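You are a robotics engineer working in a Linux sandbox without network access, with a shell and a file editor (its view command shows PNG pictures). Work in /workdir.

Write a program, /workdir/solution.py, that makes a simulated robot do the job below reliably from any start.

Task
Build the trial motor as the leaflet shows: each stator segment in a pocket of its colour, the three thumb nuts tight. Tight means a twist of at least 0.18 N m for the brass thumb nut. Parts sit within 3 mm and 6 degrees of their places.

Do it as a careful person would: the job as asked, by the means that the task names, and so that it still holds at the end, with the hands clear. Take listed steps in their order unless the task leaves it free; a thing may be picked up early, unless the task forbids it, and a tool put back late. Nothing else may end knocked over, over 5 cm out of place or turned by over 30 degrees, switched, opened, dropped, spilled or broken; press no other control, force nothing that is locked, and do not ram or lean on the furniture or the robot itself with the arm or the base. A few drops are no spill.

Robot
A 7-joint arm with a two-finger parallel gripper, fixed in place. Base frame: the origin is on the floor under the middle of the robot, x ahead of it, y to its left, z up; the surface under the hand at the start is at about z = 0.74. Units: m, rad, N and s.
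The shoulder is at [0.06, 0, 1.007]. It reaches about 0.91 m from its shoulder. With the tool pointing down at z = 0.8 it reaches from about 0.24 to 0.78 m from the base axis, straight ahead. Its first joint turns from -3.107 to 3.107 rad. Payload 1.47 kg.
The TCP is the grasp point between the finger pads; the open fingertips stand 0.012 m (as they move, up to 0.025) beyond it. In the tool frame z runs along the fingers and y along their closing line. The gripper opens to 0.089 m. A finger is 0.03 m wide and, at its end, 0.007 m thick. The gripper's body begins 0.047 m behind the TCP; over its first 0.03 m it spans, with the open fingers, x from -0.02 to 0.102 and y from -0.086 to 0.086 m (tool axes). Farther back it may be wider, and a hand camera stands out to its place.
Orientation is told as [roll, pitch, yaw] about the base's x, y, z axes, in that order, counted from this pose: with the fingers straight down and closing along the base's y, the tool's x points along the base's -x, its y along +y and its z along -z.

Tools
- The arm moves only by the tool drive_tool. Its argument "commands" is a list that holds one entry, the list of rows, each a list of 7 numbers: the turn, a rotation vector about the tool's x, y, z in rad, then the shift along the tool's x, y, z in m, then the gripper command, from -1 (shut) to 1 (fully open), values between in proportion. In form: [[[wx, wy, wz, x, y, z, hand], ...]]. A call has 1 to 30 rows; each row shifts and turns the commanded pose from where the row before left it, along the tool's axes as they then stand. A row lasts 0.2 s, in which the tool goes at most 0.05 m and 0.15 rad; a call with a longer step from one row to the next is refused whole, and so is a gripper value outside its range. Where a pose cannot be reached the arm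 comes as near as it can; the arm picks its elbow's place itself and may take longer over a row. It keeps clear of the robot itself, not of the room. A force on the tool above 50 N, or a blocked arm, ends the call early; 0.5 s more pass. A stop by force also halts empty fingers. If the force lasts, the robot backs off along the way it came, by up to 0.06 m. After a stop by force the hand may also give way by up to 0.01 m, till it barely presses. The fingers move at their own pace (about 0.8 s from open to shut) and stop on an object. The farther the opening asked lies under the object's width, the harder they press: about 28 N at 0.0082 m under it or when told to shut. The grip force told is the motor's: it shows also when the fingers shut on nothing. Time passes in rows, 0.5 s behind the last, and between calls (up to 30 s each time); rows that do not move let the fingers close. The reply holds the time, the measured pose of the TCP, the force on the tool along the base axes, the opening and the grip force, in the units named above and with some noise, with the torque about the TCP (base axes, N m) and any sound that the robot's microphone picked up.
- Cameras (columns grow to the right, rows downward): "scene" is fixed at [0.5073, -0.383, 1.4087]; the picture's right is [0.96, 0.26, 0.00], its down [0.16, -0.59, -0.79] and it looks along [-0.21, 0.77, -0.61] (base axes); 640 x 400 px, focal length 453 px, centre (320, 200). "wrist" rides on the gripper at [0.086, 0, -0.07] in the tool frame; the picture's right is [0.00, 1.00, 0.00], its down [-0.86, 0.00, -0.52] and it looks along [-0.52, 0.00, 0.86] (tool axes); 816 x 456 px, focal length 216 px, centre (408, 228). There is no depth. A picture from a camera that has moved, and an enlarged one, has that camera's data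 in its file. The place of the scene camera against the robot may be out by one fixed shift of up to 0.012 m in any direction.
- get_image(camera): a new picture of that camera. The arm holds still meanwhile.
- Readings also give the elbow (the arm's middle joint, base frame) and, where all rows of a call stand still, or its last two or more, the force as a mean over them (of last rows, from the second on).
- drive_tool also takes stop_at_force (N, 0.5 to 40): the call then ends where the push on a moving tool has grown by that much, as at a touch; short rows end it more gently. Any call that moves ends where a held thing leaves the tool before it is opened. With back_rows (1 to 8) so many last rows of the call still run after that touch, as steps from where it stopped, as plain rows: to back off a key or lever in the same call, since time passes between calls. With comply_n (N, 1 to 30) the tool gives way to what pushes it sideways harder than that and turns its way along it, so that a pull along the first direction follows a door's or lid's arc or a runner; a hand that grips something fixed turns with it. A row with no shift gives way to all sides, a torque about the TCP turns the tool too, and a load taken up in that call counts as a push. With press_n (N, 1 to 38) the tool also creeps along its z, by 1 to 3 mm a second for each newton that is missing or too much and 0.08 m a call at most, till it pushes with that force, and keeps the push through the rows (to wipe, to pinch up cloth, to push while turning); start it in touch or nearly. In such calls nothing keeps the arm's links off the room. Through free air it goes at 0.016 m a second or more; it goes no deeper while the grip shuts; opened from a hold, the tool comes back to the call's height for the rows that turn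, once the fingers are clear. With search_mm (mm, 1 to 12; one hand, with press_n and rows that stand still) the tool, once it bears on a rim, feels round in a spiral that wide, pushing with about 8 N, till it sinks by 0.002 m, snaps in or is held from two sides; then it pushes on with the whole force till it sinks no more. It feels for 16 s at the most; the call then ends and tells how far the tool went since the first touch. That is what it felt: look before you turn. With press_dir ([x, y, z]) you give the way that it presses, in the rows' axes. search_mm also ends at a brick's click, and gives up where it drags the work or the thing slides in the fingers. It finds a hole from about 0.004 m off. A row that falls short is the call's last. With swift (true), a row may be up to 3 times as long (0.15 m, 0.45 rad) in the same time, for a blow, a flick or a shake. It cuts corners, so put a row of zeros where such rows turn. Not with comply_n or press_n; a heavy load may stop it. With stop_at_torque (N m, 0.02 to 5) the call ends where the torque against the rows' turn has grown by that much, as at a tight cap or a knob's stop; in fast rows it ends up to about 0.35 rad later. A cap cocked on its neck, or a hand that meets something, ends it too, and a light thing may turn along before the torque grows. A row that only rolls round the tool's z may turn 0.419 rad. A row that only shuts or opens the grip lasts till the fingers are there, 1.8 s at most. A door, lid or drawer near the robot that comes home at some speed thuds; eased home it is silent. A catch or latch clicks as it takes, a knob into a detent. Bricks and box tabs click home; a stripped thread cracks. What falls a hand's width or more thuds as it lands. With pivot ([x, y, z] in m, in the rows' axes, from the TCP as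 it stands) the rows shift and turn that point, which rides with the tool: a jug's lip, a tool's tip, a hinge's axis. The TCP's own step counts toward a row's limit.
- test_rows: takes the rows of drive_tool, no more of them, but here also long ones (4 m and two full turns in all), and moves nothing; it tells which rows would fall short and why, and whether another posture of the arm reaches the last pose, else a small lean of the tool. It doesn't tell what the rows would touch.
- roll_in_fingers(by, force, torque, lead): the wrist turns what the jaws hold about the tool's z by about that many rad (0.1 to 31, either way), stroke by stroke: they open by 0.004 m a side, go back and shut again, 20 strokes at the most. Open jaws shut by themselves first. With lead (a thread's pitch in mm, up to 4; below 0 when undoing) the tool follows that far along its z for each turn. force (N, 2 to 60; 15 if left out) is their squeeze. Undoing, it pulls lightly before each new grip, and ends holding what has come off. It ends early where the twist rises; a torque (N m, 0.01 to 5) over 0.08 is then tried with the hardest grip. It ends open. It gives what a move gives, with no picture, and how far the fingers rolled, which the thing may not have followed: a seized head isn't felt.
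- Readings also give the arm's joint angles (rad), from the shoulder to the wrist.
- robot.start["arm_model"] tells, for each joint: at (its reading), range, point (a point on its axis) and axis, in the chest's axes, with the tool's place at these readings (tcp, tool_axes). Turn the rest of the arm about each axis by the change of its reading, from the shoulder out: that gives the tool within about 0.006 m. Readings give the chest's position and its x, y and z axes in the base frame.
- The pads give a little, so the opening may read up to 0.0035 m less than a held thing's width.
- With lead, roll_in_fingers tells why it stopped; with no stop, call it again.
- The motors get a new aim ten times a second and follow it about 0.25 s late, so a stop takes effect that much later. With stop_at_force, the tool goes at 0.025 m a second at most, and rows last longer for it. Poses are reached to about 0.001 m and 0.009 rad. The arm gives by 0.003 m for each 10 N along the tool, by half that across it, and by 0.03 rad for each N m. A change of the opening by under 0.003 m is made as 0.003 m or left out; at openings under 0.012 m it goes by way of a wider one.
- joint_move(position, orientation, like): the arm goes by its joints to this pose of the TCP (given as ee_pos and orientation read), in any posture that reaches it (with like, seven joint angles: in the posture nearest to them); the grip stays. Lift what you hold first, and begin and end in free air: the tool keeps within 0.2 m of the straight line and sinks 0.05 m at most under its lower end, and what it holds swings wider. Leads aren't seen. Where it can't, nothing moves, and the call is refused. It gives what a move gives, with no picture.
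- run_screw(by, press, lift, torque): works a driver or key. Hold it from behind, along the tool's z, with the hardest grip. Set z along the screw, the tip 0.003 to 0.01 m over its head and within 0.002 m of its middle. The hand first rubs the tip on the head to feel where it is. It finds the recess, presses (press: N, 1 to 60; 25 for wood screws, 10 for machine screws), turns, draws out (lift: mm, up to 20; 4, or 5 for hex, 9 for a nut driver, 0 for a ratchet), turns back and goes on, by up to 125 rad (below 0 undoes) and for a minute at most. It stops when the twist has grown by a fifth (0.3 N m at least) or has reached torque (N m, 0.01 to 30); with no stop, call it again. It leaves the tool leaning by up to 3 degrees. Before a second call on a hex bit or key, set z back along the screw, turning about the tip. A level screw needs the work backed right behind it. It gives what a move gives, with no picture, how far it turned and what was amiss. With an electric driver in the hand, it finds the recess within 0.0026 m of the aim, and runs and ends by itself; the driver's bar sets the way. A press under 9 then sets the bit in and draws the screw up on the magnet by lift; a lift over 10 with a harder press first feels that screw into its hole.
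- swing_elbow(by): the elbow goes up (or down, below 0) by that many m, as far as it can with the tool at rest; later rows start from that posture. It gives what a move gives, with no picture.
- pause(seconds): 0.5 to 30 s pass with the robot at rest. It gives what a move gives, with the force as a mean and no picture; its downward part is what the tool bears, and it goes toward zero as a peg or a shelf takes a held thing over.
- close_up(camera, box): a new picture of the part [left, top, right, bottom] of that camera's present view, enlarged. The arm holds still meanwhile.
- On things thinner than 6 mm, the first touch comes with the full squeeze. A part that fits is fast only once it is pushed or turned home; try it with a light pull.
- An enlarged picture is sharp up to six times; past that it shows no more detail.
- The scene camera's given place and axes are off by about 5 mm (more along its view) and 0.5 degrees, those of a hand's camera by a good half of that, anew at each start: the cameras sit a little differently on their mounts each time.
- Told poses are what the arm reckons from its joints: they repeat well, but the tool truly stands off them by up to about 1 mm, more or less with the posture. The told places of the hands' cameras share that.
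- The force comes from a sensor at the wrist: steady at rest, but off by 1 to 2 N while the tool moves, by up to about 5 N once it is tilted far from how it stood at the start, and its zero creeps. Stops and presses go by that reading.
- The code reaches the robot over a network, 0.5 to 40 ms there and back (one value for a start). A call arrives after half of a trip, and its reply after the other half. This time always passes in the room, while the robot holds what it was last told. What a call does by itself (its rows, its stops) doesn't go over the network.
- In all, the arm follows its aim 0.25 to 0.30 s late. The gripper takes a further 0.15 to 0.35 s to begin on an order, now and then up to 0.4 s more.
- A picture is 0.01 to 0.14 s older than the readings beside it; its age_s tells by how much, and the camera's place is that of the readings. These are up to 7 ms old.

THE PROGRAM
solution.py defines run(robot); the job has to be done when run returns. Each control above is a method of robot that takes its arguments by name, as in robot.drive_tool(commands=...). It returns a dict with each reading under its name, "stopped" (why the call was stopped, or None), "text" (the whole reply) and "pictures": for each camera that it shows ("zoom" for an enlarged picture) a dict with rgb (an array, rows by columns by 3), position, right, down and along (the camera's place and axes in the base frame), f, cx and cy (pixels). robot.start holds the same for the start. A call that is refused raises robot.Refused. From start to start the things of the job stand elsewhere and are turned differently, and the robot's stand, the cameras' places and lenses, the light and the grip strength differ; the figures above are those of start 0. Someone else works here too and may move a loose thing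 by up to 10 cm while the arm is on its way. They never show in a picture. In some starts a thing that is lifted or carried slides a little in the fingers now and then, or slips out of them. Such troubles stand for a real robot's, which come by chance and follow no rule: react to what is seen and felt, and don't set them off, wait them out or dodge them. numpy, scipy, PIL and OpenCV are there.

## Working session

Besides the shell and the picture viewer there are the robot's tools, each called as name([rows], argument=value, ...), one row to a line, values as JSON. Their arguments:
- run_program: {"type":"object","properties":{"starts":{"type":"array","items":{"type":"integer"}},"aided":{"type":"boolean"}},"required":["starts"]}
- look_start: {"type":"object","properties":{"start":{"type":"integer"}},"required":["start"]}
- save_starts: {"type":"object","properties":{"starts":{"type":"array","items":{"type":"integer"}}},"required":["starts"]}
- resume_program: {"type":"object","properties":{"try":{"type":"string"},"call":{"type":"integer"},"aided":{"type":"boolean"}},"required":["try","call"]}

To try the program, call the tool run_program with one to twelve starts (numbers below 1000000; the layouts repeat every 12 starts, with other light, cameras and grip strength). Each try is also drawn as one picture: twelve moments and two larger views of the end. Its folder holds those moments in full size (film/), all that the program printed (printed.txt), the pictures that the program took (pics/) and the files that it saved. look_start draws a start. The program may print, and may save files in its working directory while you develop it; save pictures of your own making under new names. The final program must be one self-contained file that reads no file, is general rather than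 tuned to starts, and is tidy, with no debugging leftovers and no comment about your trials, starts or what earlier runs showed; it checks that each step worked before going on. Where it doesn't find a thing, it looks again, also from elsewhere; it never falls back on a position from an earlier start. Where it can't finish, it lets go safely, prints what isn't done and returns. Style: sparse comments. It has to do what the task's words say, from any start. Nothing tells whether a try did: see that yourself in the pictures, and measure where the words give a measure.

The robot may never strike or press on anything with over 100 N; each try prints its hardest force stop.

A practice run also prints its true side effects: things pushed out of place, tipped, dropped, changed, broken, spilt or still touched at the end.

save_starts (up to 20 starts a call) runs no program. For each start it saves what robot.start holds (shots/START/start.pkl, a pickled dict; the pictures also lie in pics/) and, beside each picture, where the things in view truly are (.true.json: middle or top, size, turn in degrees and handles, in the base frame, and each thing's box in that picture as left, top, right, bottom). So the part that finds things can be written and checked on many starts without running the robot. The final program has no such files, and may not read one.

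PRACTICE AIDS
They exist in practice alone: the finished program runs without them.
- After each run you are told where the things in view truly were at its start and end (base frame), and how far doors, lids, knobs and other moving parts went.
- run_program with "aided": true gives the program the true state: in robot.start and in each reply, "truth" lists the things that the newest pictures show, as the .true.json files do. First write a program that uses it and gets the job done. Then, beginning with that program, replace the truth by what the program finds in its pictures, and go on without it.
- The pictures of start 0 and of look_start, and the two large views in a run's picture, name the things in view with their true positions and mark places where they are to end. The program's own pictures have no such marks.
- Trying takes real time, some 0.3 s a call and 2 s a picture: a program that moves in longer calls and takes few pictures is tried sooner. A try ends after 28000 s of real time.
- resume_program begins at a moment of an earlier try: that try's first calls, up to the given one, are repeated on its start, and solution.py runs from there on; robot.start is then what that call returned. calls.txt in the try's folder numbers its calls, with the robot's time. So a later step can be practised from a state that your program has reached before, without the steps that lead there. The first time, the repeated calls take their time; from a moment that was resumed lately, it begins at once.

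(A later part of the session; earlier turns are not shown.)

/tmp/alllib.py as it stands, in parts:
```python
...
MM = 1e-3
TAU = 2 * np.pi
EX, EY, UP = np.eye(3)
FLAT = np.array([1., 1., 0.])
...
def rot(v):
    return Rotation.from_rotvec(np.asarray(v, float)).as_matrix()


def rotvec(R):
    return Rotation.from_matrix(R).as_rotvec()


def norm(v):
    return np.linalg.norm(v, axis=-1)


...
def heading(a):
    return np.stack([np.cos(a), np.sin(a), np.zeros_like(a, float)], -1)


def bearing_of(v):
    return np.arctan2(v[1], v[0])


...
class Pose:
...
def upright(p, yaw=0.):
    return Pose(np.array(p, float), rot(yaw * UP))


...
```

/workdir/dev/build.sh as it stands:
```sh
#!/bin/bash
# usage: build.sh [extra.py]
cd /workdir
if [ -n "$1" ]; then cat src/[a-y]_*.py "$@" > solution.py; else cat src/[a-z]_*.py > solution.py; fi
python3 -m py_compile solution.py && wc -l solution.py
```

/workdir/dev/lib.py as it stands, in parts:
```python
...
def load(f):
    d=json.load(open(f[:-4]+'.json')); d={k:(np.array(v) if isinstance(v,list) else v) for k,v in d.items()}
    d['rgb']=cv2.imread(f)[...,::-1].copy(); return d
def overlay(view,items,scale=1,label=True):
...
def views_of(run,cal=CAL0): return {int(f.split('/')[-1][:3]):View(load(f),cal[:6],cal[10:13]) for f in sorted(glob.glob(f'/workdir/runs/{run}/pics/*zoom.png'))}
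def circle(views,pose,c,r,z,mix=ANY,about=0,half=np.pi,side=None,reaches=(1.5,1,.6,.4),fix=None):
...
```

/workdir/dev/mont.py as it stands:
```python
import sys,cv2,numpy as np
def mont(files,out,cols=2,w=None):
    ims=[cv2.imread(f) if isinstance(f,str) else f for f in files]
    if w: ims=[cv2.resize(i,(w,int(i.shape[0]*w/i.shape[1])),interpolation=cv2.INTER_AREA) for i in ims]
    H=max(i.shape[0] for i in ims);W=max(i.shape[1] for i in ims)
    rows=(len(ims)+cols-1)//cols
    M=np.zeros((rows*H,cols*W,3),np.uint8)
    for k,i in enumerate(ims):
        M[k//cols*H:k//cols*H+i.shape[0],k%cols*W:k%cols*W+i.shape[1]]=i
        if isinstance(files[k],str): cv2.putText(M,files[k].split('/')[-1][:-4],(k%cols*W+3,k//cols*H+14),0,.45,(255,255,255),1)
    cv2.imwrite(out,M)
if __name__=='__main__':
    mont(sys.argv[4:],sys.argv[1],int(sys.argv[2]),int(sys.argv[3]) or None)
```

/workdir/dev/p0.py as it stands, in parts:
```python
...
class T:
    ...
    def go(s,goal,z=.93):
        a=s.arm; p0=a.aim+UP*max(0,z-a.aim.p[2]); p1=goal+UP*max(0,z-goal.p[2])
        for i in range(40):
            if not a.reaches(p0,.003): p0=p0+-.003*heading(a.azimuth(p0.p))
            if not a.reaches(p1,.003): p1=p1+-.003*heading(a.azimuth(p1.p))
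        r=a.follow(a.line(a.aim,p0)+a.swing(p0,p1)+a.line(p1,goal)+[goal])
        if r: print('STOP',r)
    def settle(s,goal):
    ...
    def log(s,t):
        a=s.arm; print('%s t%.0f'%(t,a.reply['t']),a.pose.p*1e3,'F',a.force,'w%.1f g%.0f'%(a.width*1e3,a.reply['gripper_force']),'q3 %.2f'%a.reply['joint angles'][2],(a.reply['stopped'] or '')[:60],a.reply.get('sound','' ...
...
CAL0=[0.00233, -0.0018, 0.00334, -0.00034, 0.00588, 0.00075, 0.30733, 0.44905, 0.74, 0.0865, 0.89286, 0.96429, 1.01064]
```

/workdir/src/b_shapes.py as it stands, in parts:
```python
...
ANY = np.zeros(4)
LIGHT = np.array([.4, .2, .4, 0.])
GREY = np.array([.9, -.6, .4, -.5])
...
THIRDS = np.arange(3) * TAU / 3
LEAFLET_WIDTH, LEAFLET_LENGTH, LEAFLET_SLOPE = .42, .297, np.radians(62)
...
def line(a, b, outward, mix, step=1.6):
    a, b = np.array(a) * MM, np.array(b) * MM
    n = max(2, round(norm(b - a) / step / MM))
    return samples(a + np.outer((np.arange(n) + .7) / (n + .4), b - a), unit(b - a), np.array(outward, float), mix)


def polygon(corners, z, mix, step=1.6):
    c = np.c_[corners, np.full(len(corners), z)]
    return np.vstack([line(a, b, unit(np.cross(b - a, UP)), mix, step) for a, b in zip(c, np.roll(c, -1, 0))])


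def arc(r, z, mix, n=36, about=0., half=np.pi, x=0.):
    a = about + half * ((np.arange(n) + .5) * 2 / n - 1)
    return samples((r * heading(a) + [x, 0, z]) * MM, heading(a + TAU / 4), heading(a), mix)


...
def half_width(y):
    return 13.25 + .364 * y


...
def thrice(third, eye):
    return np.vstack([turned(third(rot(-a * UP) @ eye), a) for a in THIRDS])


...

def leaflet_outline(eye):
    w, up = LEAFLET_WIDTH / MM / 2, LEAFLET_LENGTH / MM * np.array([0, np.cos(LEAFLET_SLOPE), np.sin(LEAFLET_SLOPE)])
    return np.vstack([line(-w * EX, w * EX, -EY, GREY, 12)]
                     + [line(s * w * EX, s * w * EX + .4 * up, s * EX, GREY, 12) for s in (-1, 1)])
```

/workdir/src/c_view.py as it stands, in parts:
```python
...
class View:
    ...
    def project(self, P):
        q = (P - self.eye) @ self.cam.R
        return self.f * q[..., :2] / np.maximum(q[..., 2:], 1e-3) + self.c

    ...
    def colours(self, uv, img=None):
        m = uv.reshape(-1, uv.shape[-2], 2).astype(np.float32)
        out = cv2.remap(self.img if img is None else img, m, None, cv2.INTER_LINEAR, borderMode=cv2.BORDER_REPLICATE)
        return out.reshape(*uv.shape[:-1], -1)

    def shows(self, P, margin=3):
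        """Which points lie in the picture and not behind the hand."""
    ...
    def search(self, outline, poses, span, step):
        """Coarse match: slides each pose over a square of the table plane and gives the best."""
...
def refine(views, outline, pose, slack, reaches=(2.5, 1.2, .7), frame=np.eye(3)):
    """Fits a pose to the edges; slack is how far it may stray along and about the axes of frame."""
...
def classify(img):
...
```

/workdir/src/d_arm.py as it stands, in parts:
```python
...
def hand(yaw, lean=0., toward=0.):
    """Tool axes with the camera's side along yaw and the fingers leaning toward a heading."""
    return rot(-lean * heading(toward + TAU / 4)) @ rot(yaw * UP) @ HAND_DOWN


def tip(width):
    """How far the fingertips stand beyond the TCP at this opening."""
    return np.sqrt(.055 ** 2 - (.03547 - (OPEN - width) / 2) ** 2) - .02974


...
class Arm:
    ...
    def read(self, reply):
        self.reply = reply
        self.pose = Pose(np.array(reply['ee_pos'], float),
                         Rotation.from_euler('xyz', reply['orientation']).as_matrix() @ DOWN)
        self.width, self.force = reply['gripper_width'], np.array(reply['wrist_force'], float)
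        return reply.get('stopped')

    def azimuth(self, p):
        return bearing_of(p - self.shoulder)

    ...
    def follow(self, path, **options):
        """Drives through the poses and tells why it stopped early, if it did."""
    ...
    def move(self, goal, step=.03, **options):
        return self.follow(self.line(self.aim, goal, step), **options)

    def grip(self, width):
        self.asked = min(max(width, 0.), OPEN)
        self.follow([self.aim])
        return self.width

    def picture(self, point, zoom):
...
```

View /workdir/v/a.png

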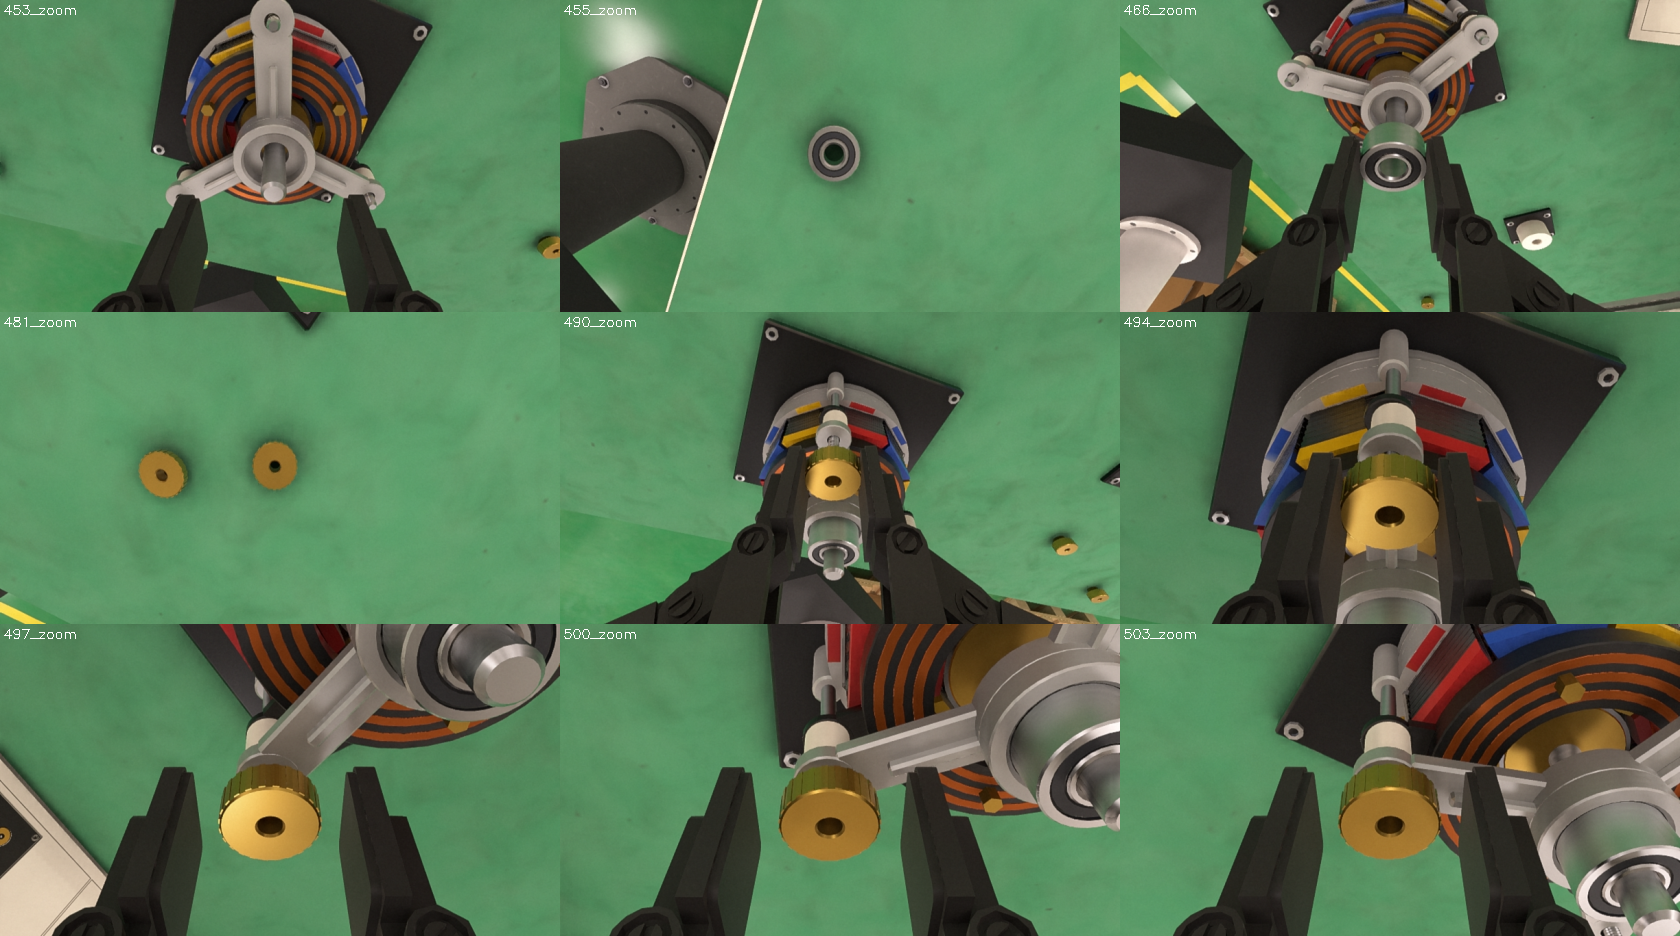

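```bash
cd /workdir
cat > dev/p1.py <<'E'
def run(robot):
    t=T(robot,CAL0); a=t.arm; H=t.H; S=H.yaw+TAU/6
    g=Pose(np.r_[(H.p+.067*heading(S))[:2],.8725],hand(a.azimuth(H.p)))
    a.move(g); t.settle(g)
    for i in range(2):
        r=robot.roll_in_fingers(by=12,force=15,lead=1.,torque=.28); a.read(r); a.aim=a.pose; t.log('roll'); print({k:v for k,v in r.items() if k not in ('text','pictures','joint angles','elbow') and 'chest' not in k}); print(r['text'].split('chest axes')[1][50:])
    a.move(a.aim+.06*UP); a.grip(.02)
    g=Pose(H.p*FLAT+UP*(.866+tip(.02)),hand(a.azimuth(H.p)+.3)); t.go(g+.025*UP,.92); t.settle(g+.025*UP)
    a.move(g+-.01*UP,stop_at_force=4); t.log('touch')
    for i in range(22):
        step=min(.0025,(47-a.force[2])*.0003)
        side=(H.p-a.pose.p)*FLAT*.5+a.force*FLAT/4000
        a.move(a.aim+(side-step*UP)); print(i,'top %.1f'%((a.pose.p[2]-tip(a.width))*1e3),(a.pose.p-H.p)[:2]*1e3,(a.aim.p-a.pose.p)*1e3,a.force,a.width,np.degrees(a.pose.tilt).round(1),a.reply['stopped'],a.reply.get('sound'))
    a.move(g+.03*UP); a.follow([a.aim]); a.picture(H.p+.11*UP,2.5)
E
dev/build.sh dev/p0.py dev/p1.py
```

```text
714 solution.py
```

resume_program(try="015_start0", call=449)

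```text
start 0: the program ran to its end; ended at 854 s after 34 calls; force stops 0; side effects: none; picture: runs/016_start0/film.png
truly, at the start (base frame, m): trial motor housing middle [0.308, 0.449, 0.794], turned -45.0 degrees; red stator segment middle [0.45, 0.518, 0.762], turned -33.0 degrees; yellow stator segment middle [0.125, 0.451, 0.762], turned -56.0 degrees; blue stator segment middle [0.125, 0.668, 0.762], turned -125.0 degrees; red stator segment middle [0.214, 0.609, 0.762], turned -87.0 degrees; yellow stator segment middle [0.214, 0.704, 0.762], turned -6.0 degrees; blue stator segment middle [-0.052, 0.567, 0.762], turned -65.0 degrees; red stator segment middle [0.091, 0.533, 0.762], turned 35.0 degrees; yellow stator segment middle [0.347, 0.639, 0.762], turned -59.0 degrees; blue stator segment middle [0.052, 0.685, 0.762], turned -120.0 degrees; motor bearing middle [0.02, 0.504, 0.748], turned 162.0 degrees; motor bearing middle [0.237, 0.367, 0.748], turned 118.0 degrees; magnet rotor middle [0.629, 0.214, 0.799], turned 55.0 degrees; terminal ring middle [0.337, 0.265, 0.749], turned 153.0 degrees; three-armed end shield middle [0.506, 0.388, 0.749], turned 25.0 degrees; white spacer middle [0.463, 0.162, 0.748], turned 165.0 degrees
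truly, at the end (base frame, m): trial motor housing middle [0.308, 0.449, 0.794], turned -45.0 degrees; red stator segment middle [0.336, 0.478, 0.792], turned -46.0 degrees; yellow stator segment middle [0.311, 0.489, 0.792], turned -5.0 degrees; blue stator segment middle [0.348, 0.453, 0.792], turned -85.0 degrees; red stator segment middle [0.269, 0.459, 0.792], turned 75.0 degrees; yellow stator segment middle [0.27, 0.432, 0.792], turned 115.0 degrees; blue stator segment middle [0.284, 0.483, 0.792], turned 35.0 degrees; red stator segment middle [0.318, 0.411, 0.792], turned -165.0 degrees; yellow stator segment middle [0.34, 0.426, 0.792], turned -125.0 degrees; blue stator segment middle [0.291, 0.413, 0.792], turned 155.0 degrees; motor bearing middle [0.308, 0.45, 0.852], turned 163.0 degrees; magnet rotor middle [0.308, 0.45, 0.819], turned 56.0 degrees; terminal ring middle [0.298, 0.441, 0.823], turned -165.0 degrees; three-armed end shield middle [0.305, 0.462, 0.843], turned 75.0 degrees; white spacer middle [0.241, 0.443, 0.826], turned -153.0 degrees; white spacer middle [0.347, 0.395, 0.827], turned 4.0 degrees
the torque asked for 
{'stopped': 'the twist at the wrist rose to the torque asked for', 't': 823.4, 'ee_pos': [0.3362, 0.5097, 0.8719], 'orientation': [0.002, 0.005, -2.663], 'wrist_force': [0.1, 0.0, -0.2], 'mean force': [-0.14, 0.15, -0.13], 'ft_torque': [0.02, -0.01, 0.02], 'gripper_width': 0.0388, 'gripper_force': 0.0, 'fingers rolled': 0.017, 'strokes': 2}
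0]]
fingers rolled: 0.017
strokes: 2
stopped: the twist at the wrist rose to the torque asked for
touch t830 [308.3 449.2 891.5] F [-0.4  0.   1.1] w19.6 g0 q3 0.39 stopped in row 2: the force on the tool changed by as much a 
0 top 866.1 [0.8 0.1] [-0.4 -0.1 -2.4] [ 0.5 -0.1  3.1] 0.02 0.3 None None
1 top 866.1 [0.7 0.5] [-0.5 -0.5 -4.9] [ 0.9 -0.8  7.8] 0.02 0.5 None None
2 top 866.1 [0.7 0.5] [-0.7 -0.9 -7.4] [ 0.3 -1.3 10.6] 0.02 0.6 None None
3 top 866.0 [1.  1.2] [-1.2 -2.2 -9.8] [-0.8 -2.2 15.6] 0.02 0.6 None None
4 top 866.0 [0.7 0.5] [ -1.6  -2.6 -12.3] [-0.6 -1.9 18.3] 0.02 0.8 None None
5 top 866.0 [0.5 0.4] [ -1.9  -3.2 -14.7] [-0.6 -2.6 22.3] 0.0204 1.1 None None
6 top 864.9 [0.3 0.4] [ -2.1  -4.  -16.1] [-0.6 -3.1 23.6] 0.0204 1.1 None None
7 top 863.2 [0.3 0. ] [ -2.4  -4.7 -16.9] [ 0.3 -0.8 23.4] 0.0204 1.3 None None
8 top 860.8 [0.1 0. ] [ -2.2  -4.9 -17. ] [ 0.5 -0.6 23.9] 0.0204 1.3 None None
9 top 860.7 [0.1 0.1] [ -2.1  -5.2 -19.4] [-0.1 -2.3 27.7] 0.0208 1.4 None None
10 top 860.5 [-0.   0.1] [ -2.1  -5.8 -21.7] [-1.5 -2.4 32.4] 0.0208 1.4 None None
11 top 859.7 [-0.4  0.4] [ -2.   -6.7 -23.4] [-2.4 -3.  35.3] 0.0232 1.3 None None
12 top 858.9 [-0.6  0.2] [ -2.2  -7.5 -24.8] [-2.7 -1.7 36.6] 0.0312 1.6 None None
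13 top 860.2 [-0.9  0.4] [ -2.3  -8.2 -28.9] [-4.1 -2.9 43.7] 0.0159 1.6 None None
14 top 860.5 [-0.5  0.6] [0. 0. 0.] [-0.5 -1.6  5.7] 0.012 1.5 stopped in row 1: the held thing left the tool; the commanded pose is now the measured one None
15 top 860.6 [0.5 0.5] [0. 0. 0.] [ 0.7 -0.2  1.7] 0.0204 1.7 stopped in row 1: the held thing left the tool; the commanded pose is now the measured one None
16 top 860.7 [0.6 0.5] [-0.2 -0.3 -2.6] [-0.5 -1.9  5.5] 0.0204 1.7 None None
17 top 860.3 [-0.2  0.6] [ 0.2 -1.2 -4.7] [-1.2 -2.4  8.6] 0.0208 1.8 None None
18 top 860.3 [-0.3  0.5] [ 0.1 -2.  -7.2] [-0.9 -1.4 12.7] 0.0208 2.0 None None
19 top 860.2 [-0.7  0.7] [ 0.5 -2.8 -9.6] [-2.8 -2.  16. ] 0.0204 1.8 None None
20 top 860.0 [-1.2  0.7] [  0.7  -3.7 -11.9] [-3.1 -3.1 21.1] 0.0204 2.1 None None
21 top 860.0 [-1.2  0.6] [  0.5  -4.7 -14.4] [-4. -3. 24.] 0.0208 2.2 None None
```

```bash
cd /workdir
grep -m3 "stopped" runs/016_start0/printed.txt | cut -c1-100 >/dev/null; cat dev/leaf.py | head -20; python3 - <<'E'
import json,numpy as np
for s in range(12):
    t=json.load(open(f'/workdir/shots/{s}/pics/000_scene.true.json'))['things']
    h=[x for x in t if 'housing' in x['name']][0]
    import pickle
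    d=pickle.load(open(f'/workdir/shots/{s}/start.pkl','rb'))
    p=d['ee_pos']
    print(s,h['centre'],h['yaw'],'az %.0f'%np.degrees(np.arctan2(h['centre'][1],h['centre'][0]-.06)),'start',p,'az %.0f'%np.degrees(np.arctan2(p[1],p[0]-.06)),d['joint angles'][6],d['chest position'])
E
```

```text
from vis0 import *
import pickle
np.set_printoptions(suppress=True,precision=3)
def cam(s): return Cam(pickle.load(open(f'../shots/{s}/start.pkl','rb'))['pictures']['scene'])
c4,c16,c100=cam(4),cam(16),cam(100)
def tri(obs):
    r=least_squares(lambda P:np.concatenate([c.proj(P)-np.array(u) for c,u in obs]),[.7,.6,.8]); return r.x,np.round(abs(r.fun).max(),1)
k=1/1.25
BL=tri([(c16,(217*k,289*k)),(c100,(317*k,95*k)),(c4,(335,123))]);BR=tri([(c16,(325*k,146*k)),(c100,(493*k,158*k)),(c4,(441,192))])
TR=tri([(c16,(243*k,48*k)),(c100,(543*k,24*k)),(c4,(507,69))]);TL=tri([(c16,(96*k,219*k)),(c4,(376,14))])
print(BL,BR,TR,TL); d=TR[0]-BR[0]; print(np.linalg.norm(BR[0]-BL[0]),np.linalg.norm(d),np.degrees(np.arcsin(d[2]/np.linalg.norm(d))),np.hypot(*d[:2]))
ims=[]
for s in range(12):
    c=cam(s); t=json.load(open(f'../shots/{s}/pics/000_scene.true.json'))['things'][0]; a=np.radians(t['yaw']); ex=np.array([np.cos(a),np.sin(a),0]); f=np.array([-np.sin(a),np.cos(a),0])
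    ey=f*np.cos(.9)+np.array([0,0,np.sin(.9)])
    ims.append(c.plane(np.array([*t['centre'][:2],.74])+.21*f+.15*ey,ex,ey,(.26,.17),.0013))
save('../v/a.png',ims,4)
0 [0.308, 0.449, 0.794] -45.0 az 61 start [0.4333, 0.3058, 1.1131] az 39 -2.454 [0.0001, -0.0002, 1.0071]
1 [0.535, 0.15, 0.794] -90.0 az 18 start [0.4494, -0.1095, 1.0348] az -16 2.768 [0.0001, -0.0001, 1.007]
2 [0.535, 0.1, 0.794] -90.0 az 12 start [0.2948, 0.309, 1.0558] az 53 -2.222 [0.0001, 0.0001, 1.0069]
3 [0.343, 0.414, 0.794] -45.0 az 56 start [0.3623, 0.2883, 1.0817] az 44 -2.388 [-0.0003, -0.0001, 1.0069]
4 [0.484, 0.343, 0.794] -45.0 az 39 start [0.2623, 0.458, 1.1045] az 66 -1.986 [0.0, -0.0001, 1.0071]
5 [0.449, 0.449, 0.794] -45.0 az 49 start [0.0977, 0.3504, 1.0528] az 84 -1.681 [0.0002, -0.0, 1.007]
6 [0.378, 0.449, 0.794] -45.0 az 55 start [0.4003, 0.2321, 1.079] az 34 -2.496 [0.0, 0.0, 1.007]
7 [0.414, 0.414, 0.794] -45.0 az 49 start [0.2622, 0.4181, 1.1227] az 64 -2.021 [-0.0002, 0.0001, 1.007]
8 [0.535, 0.15, 0.794] -90.0 az 18 start [0.3816, -0.1759, 1.0649] az -29 2.599 [-0.0, -0.0001, 1.0071]
9 [0.449, 0.308, 0.794] -45.0 az 38 start [0.1887, 0.4217, 1.0541] az 73 -1.869 [-0.0002, -0.0001, 1.007]
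10 [0.449, 0.449, 0.794] -45.0 az 49 start [0.0155, 0.4349, 1.0948] az 96 -1.47 [-0.0, -0.0001, 1.0069]
11 [0.414, 0.414, 0.794] -45.0 az 49 start [0.357, 0.3779, 1.1174] az 52 -2.238 [-0.0, 0.0001, 1.0071]
```

```bash
cd /workdir; python3 - <<'E'
s=open('src/b_shapes.py').read()
a=s.index("def leaflet_outline")
s=s[:a]+'''def plate_outline(half, height):
    rows = polygon([(-half, -half), (half, -half), (half, half), (-half, half)], height, np.array([0., -1., 0., 0.]), 6)
    return lambda eye: rows[((eye - rows[:, :3]) * rows[:, 6:9]).sum(1) < 0]


def stud_outline(eye):
    return thrice(lambda e: np.vstack([arc(6.5, 43, LIGHT, 12, 0, 1.2, 67), arc(2, 108.5, ANY, 6, x=67)]), eye)


LEAFLET_RISE = LEAFLET_LENGTH * np.array([0, np.cos(LEAFLET_SLOPE), np.sin(LEAFLET_SLOPE)])
LEAFLET_EDGE = np.vstack([line(-LEAFLET_WIDTH / 2 / MM * EX, LEAFLET_WIDTH / 2 / MM * EX, -EY, GREY, 15)]
                         + [line(x * EX, x * EX + .4 * LEAFLET_RISE / MM, np.sign(x) * EX, GREY, 15)
                            for x in (-LEAFLET_WIDTH / 2 / MM, LEAFLET_WIDTH / 2 / MM)])


# ---------------------------------------------------------------- the room that things take, as surface points

def drum(r, z0, z1, x=0., hollow=0.):
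    circles = [(q, z1) for q in np.arange(r, hollow, -4)] + [(r, z) for z in np.arange(z0, z1, 6)]
    return np.vstack([arc(q, z, ANY, max(5, int(1.4 * q)), x=x)[:, :3] for q, z in circles])


def sheet(corner, a, b, step):
    u, v = np.meshgrid(*(np.linspace(0, 1, int(norm(np.array(e)) / step) + 2) for e in (a, b)))
    return (np.array(corner) + np.outer(u, a) + np.outer(v, b)) * MM


def threefold(points):
    return np.vstack([points @ rot(a * UP).T for a in THIRDS])


def plate(half, height):
    return sheet([-half, -half, height], 2 * half * EX, 2 * half * EY, 6)


SEGMENT_BODY = np.array([(u * half_width(y), y, z) for y in np.linspace(-15, 15, 8) for u in np.linspace(-1, 1, 8)
                         for z in np.linspace(0, 44, 9) if abs(u) == 1 or abs(y) == 15 or z == 44]) * MM
RING_BODY = np.vstack([drum(53, 0, 11, hollow=28), threefold(drum(9, 0, 4, 67)), threefold(drum(3.3, 11, 17, -42))])
SHIELD_BODY = np.vstack([drum(22, 0, 18), threefold(np.vstack([
    drum(9.8, 0, 6, 67), sheet([22, -8, 6], 36 * EX, 16 * EY, 5), sheet([22, -2, 11], 22 * EX, 4 * EY, 5)]))])
HOUSING_BODY = np.vstack([drum(64, 10, 44, hollow=55), threefold(drum(3, 44, 108.5, 67)), threefold(drum(6.5, 25, 43, 67))])
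LEAFLET_BODY = sheet(-LEAFLET_WIDTH / 2 / MM * EX, LEAFLET_WIDTH / MM * EX, LEAFLET_RISE / MM, 9)


'''
open('src/b_shapes.py','w').write(s)
s=open('src/e_calib.py').read()
s+='''def find_leaflet(views, housing, facing):
    """Looks for the foot of the standing leaflet beyond the housing."""
    maps = [cv2.blur(m['pale'] - 1. * m['table'], (5, 5)).astype(np.float32) for m in (classify(v.img) for v in views)]
    rows = LEAFLET_EDGE[::2]
    probes = np.vstack([rows[:, :3] + s * .014 * rows[:, 6:9] for s in (-1, 1)])
    sense = np.repeat([1, -1], len(rows))
    grid = np.stack(np.meshgrid(np.arange(.12, .5, .015), np.arange(-.4, .4, .02), [0.]), -1).reshape(-1, 3)
    places = housing.p + grid @ rot(facing * UP).T
    best = (0., None)
    for yaw in facing - TAU / 4 + np.arange(-.75, .8, .075):
        P = places[:, None] + probes @ rot(yaw * UP).T
        seen = [v.shows(P) for v in views]
        votes = sum(v.colours(v.project(P), m)[..., 0] * s for v, m, s in zip(views, maps, seen))
        score = (votes / np.maximum(sum(seen), 1) * sense).mean(1)
        if score.max() > best[0]:
            best = (score.max(), upright(places[score.argmax()], yaw))
    if best[0] < .35:
        return None
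    return refine(views, lambda eye: LEAFLET_EDGE, best[1], (.02, .02, 1e-5, .05, 1e-5, .1), (20, 10, 5, 3))[1]


'''
open('src/e_calib.py','w').write(s)
E
cd dev; cat > t7.py <<'E'
from lib import *
ims=[]
for s in (13,14,16,20,21):
    c=np.load(f'cal_{s}.npy'); vs=list(views_of(f'007_start{s}',c).values()); H=upright(c[6:9],c[9]); t=time.time()
    az=bearing_of(H.p-.06*EX); L=find_leaflet(vs[:7],H,az)
    print(s,time.time()-t,L and (((L.p-H.p)@rot(az*UP)).round(3),np.degrees(L.yaw-az+TAU/4).round(1),np.degrees(rotvec(rot(-L.yaw*UP)@L.R)).round(1)))
    best=sorted(vs[:7],key=lambda v:-v.shows(L(LEAFLET_EDGE[:,:3])).sum())[:2]
    for v in best:
        im=overlay(v,[],1)
        for u in v.project(L(LEAFLET_EDGE[:,:3])): cv2.circle(im,(int(u[0]),int(u[1])),2,(0,0,255),-1)
        ims.append(im)
    ol=plate_outline(90,10); r,p=vs[7].search(ol,[upright(H.p,a) for a in np.radians(np.arange(0,90,2))],0,.002)
    sc,p=refine(vs[7:],ol,p,(1e-5,1e-5,.005,1e-5,1e-5,.05),(4,2,1,.7)); print('  plate',r,sc,(p.p-H.p)*1e3,np.degrees(p.yaw))
    print('  studs',[round(sum(v.search(stud_outline,[upright(H.p,H.yaw+TAU/18+k*TAU/9)],0,.0005)[0] for v in vs[7:]),2) for k in range(3)])
mont(ims[:9],'../v/a.png',3,600)
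E
python3 t7.py
```

```text
13 0.4814629554748535 (array([ 0.24, -0.02, -0.  ]), np.float64(-20.5), array([-0. ,  0.5,  0. ]))
  plate 0.5675196663469846 0.790224032586558 [-0.    0.    0.24] 0.15786440469779534
  studs [np.float64(3.27), np.float64(0.11), np.float64(0.21)]
14 0.4638967514038086 (array([ 0.18, -0.1 ,  0.  ]), np.float64(-12.7), array([-0. ,  1.1,  0. ]))
  plate 0.4209968514763245 0.8217213114754098 [ 0.   -0.    0.52] -0.07461219934394692
  studs [np.float64(3.31), np.float64(0.18), np.float64(0.2)]
16 0.4663407802581787 (array([0.25, 0.1 , 0.  ]), np.float64(-0.4), array([ 1.2,  1.4, -0. ]))
  plate 0.6678642686761174 0.8555133079847909 [0.   0.   0.12] 44.8875916948328
  studs [np.float64(0.2), np.float64(3.12), np.float64(0.1)]
20 0.4713740348815918 (array([0.25, 0.02, 0.  ]), np.float64(-16.7), array([ 0. ,  0.6, -0. ]))
  plate 0.775303060404516 0.8470824949698189 [-0.   -0.    0.02] 0.1475822269811243
  studs [np.float64(3.16), np.float64(0.18), np.float64(0.06)]
21 0.4734063148498535 (array([0.26, 0.03, 0.  ]), np.float64(7.9), array([ 1.2,  1.2, -0. ]))
  plate 0.7553198916296878 0.866913123844732 [ 0. -0.  0.] 44.86572624890598
  studs [np.float64(0.12), np.float64(3.15), np.float64(0.24)]
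```

View /workdir/v/a.png

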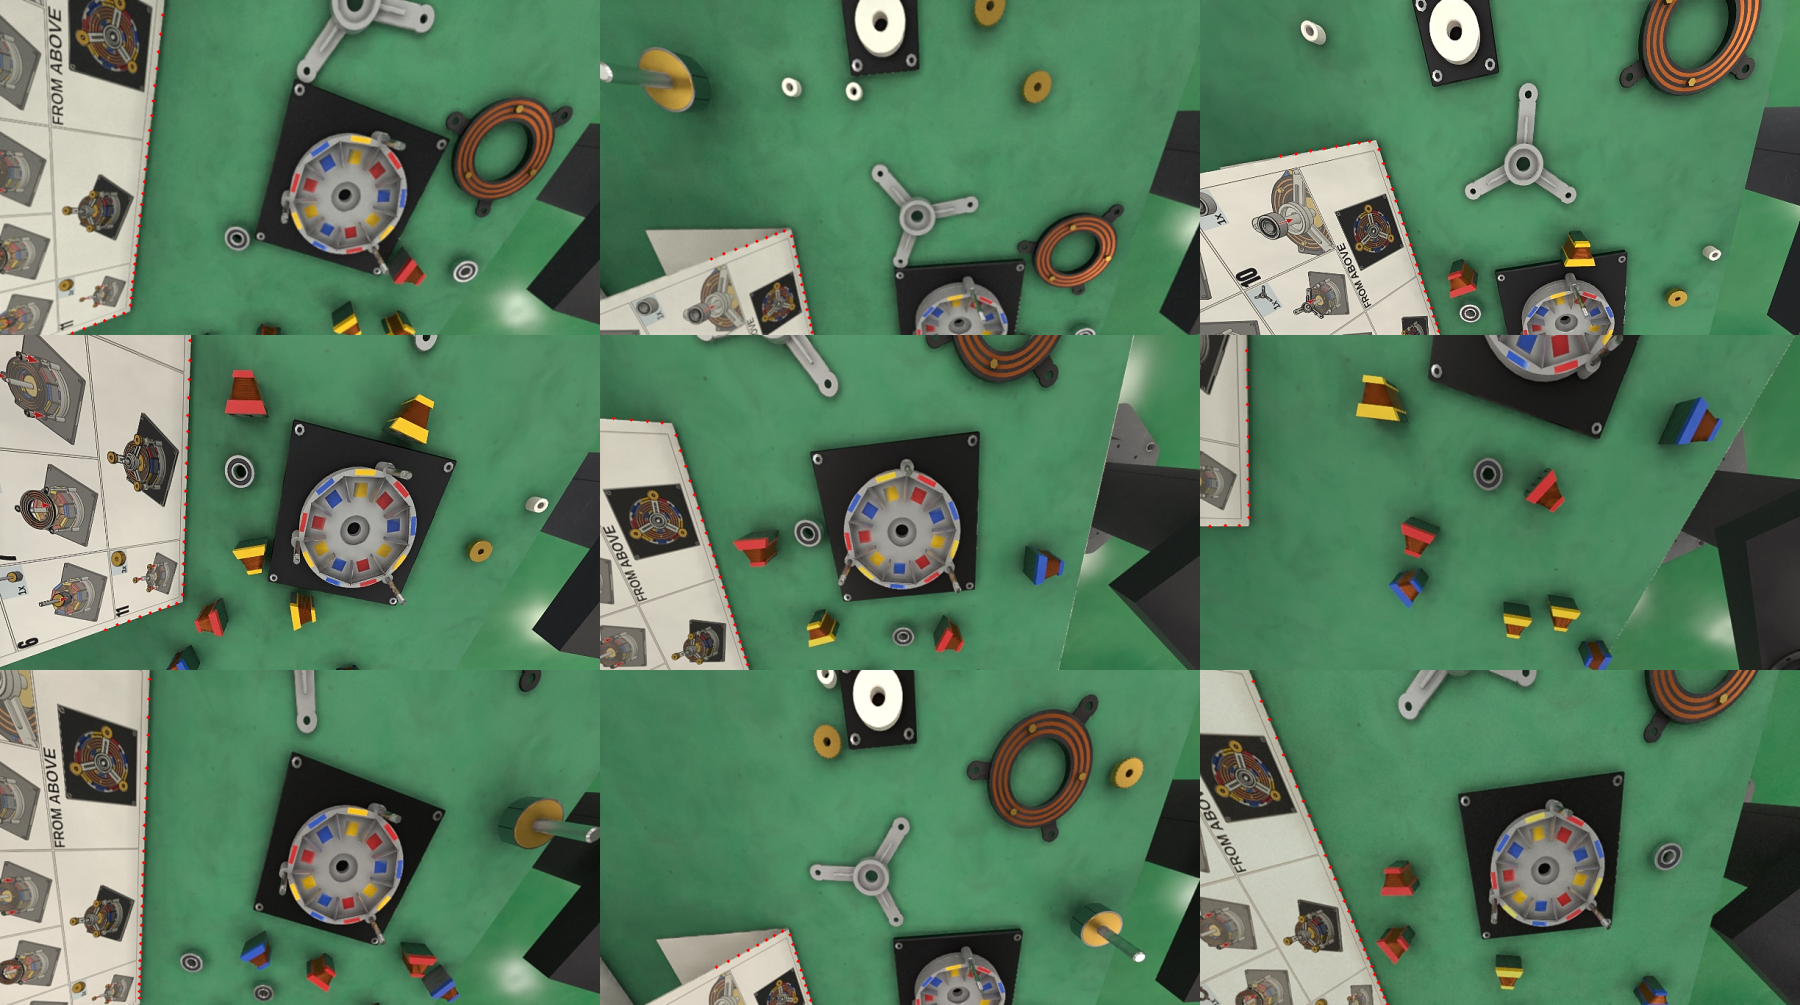

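```bash
cd /workdir; ls; ls src dev runs; wc -l src/* dev/*.py
```

```text
__pycache__
dev
pics
runs
shots
solution.py
src
start0
v
dev:
arm1.py
ba1.py
ba2.py
base0.py
build.sh
cal4.npy
cal5.npy
cal_0.npy
cal_13.npy
cal_14.npy
cal_16.npy
cal_20.npy
cal_21.npy
e1.py
e2.py
e3.py
e4.py
leaf.py
lib.py
m1.py
m2.py
m3.py
mont.py
p0.py
p1.py
reach.py
t1.py
t2.py
t3.py
t4.py
t5.py
t6.py
t7.py
vis0.py

runs:
002_start10
003_start10
004_start10
005_start0
007_start13
007_start14
007_start16
007_start17
007_start18
007_start19
007_start20
007_start21
008_start0
009_start0
010_start0
011_start0
012_start0
013_start0
014_start0
015_start0
016_start0

src:
a_head.py
b_shapes.py
c_view.py
d_arm.py
e_calib.py
   80 src/a_head.py
  199 src/b_shapes.py
  222 src/c_view.py
  119 src/d_arm.py
   50 src/e_calib.py
   78 dev/arm1.py
   33 dev/ba1.py
   33 dev/ba2.py
   54 dev/base0.py
   20 dev/e1.py
   21 dev/e2.py
   23 dev/e3.py
   12 dev/e4.py
   17 dev/leaf.py
   33 dev/lib.py
    8 dev/m1.py
    8 dev/m2.py
   22 dev/m3.py
   13 dev/mont.py
   89 dev/p0.py
   14 dev/p1.py
   17 dev/reach.py
   12 dev/t1.py
   14 dev/t2.py
   12 dev/t3.py
   24 dev/t4.py
   41 dev/t5.py
   12 dev/t6.py
   15 dev/t7.py
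   82 dev/vis0.py
 1377 total
```

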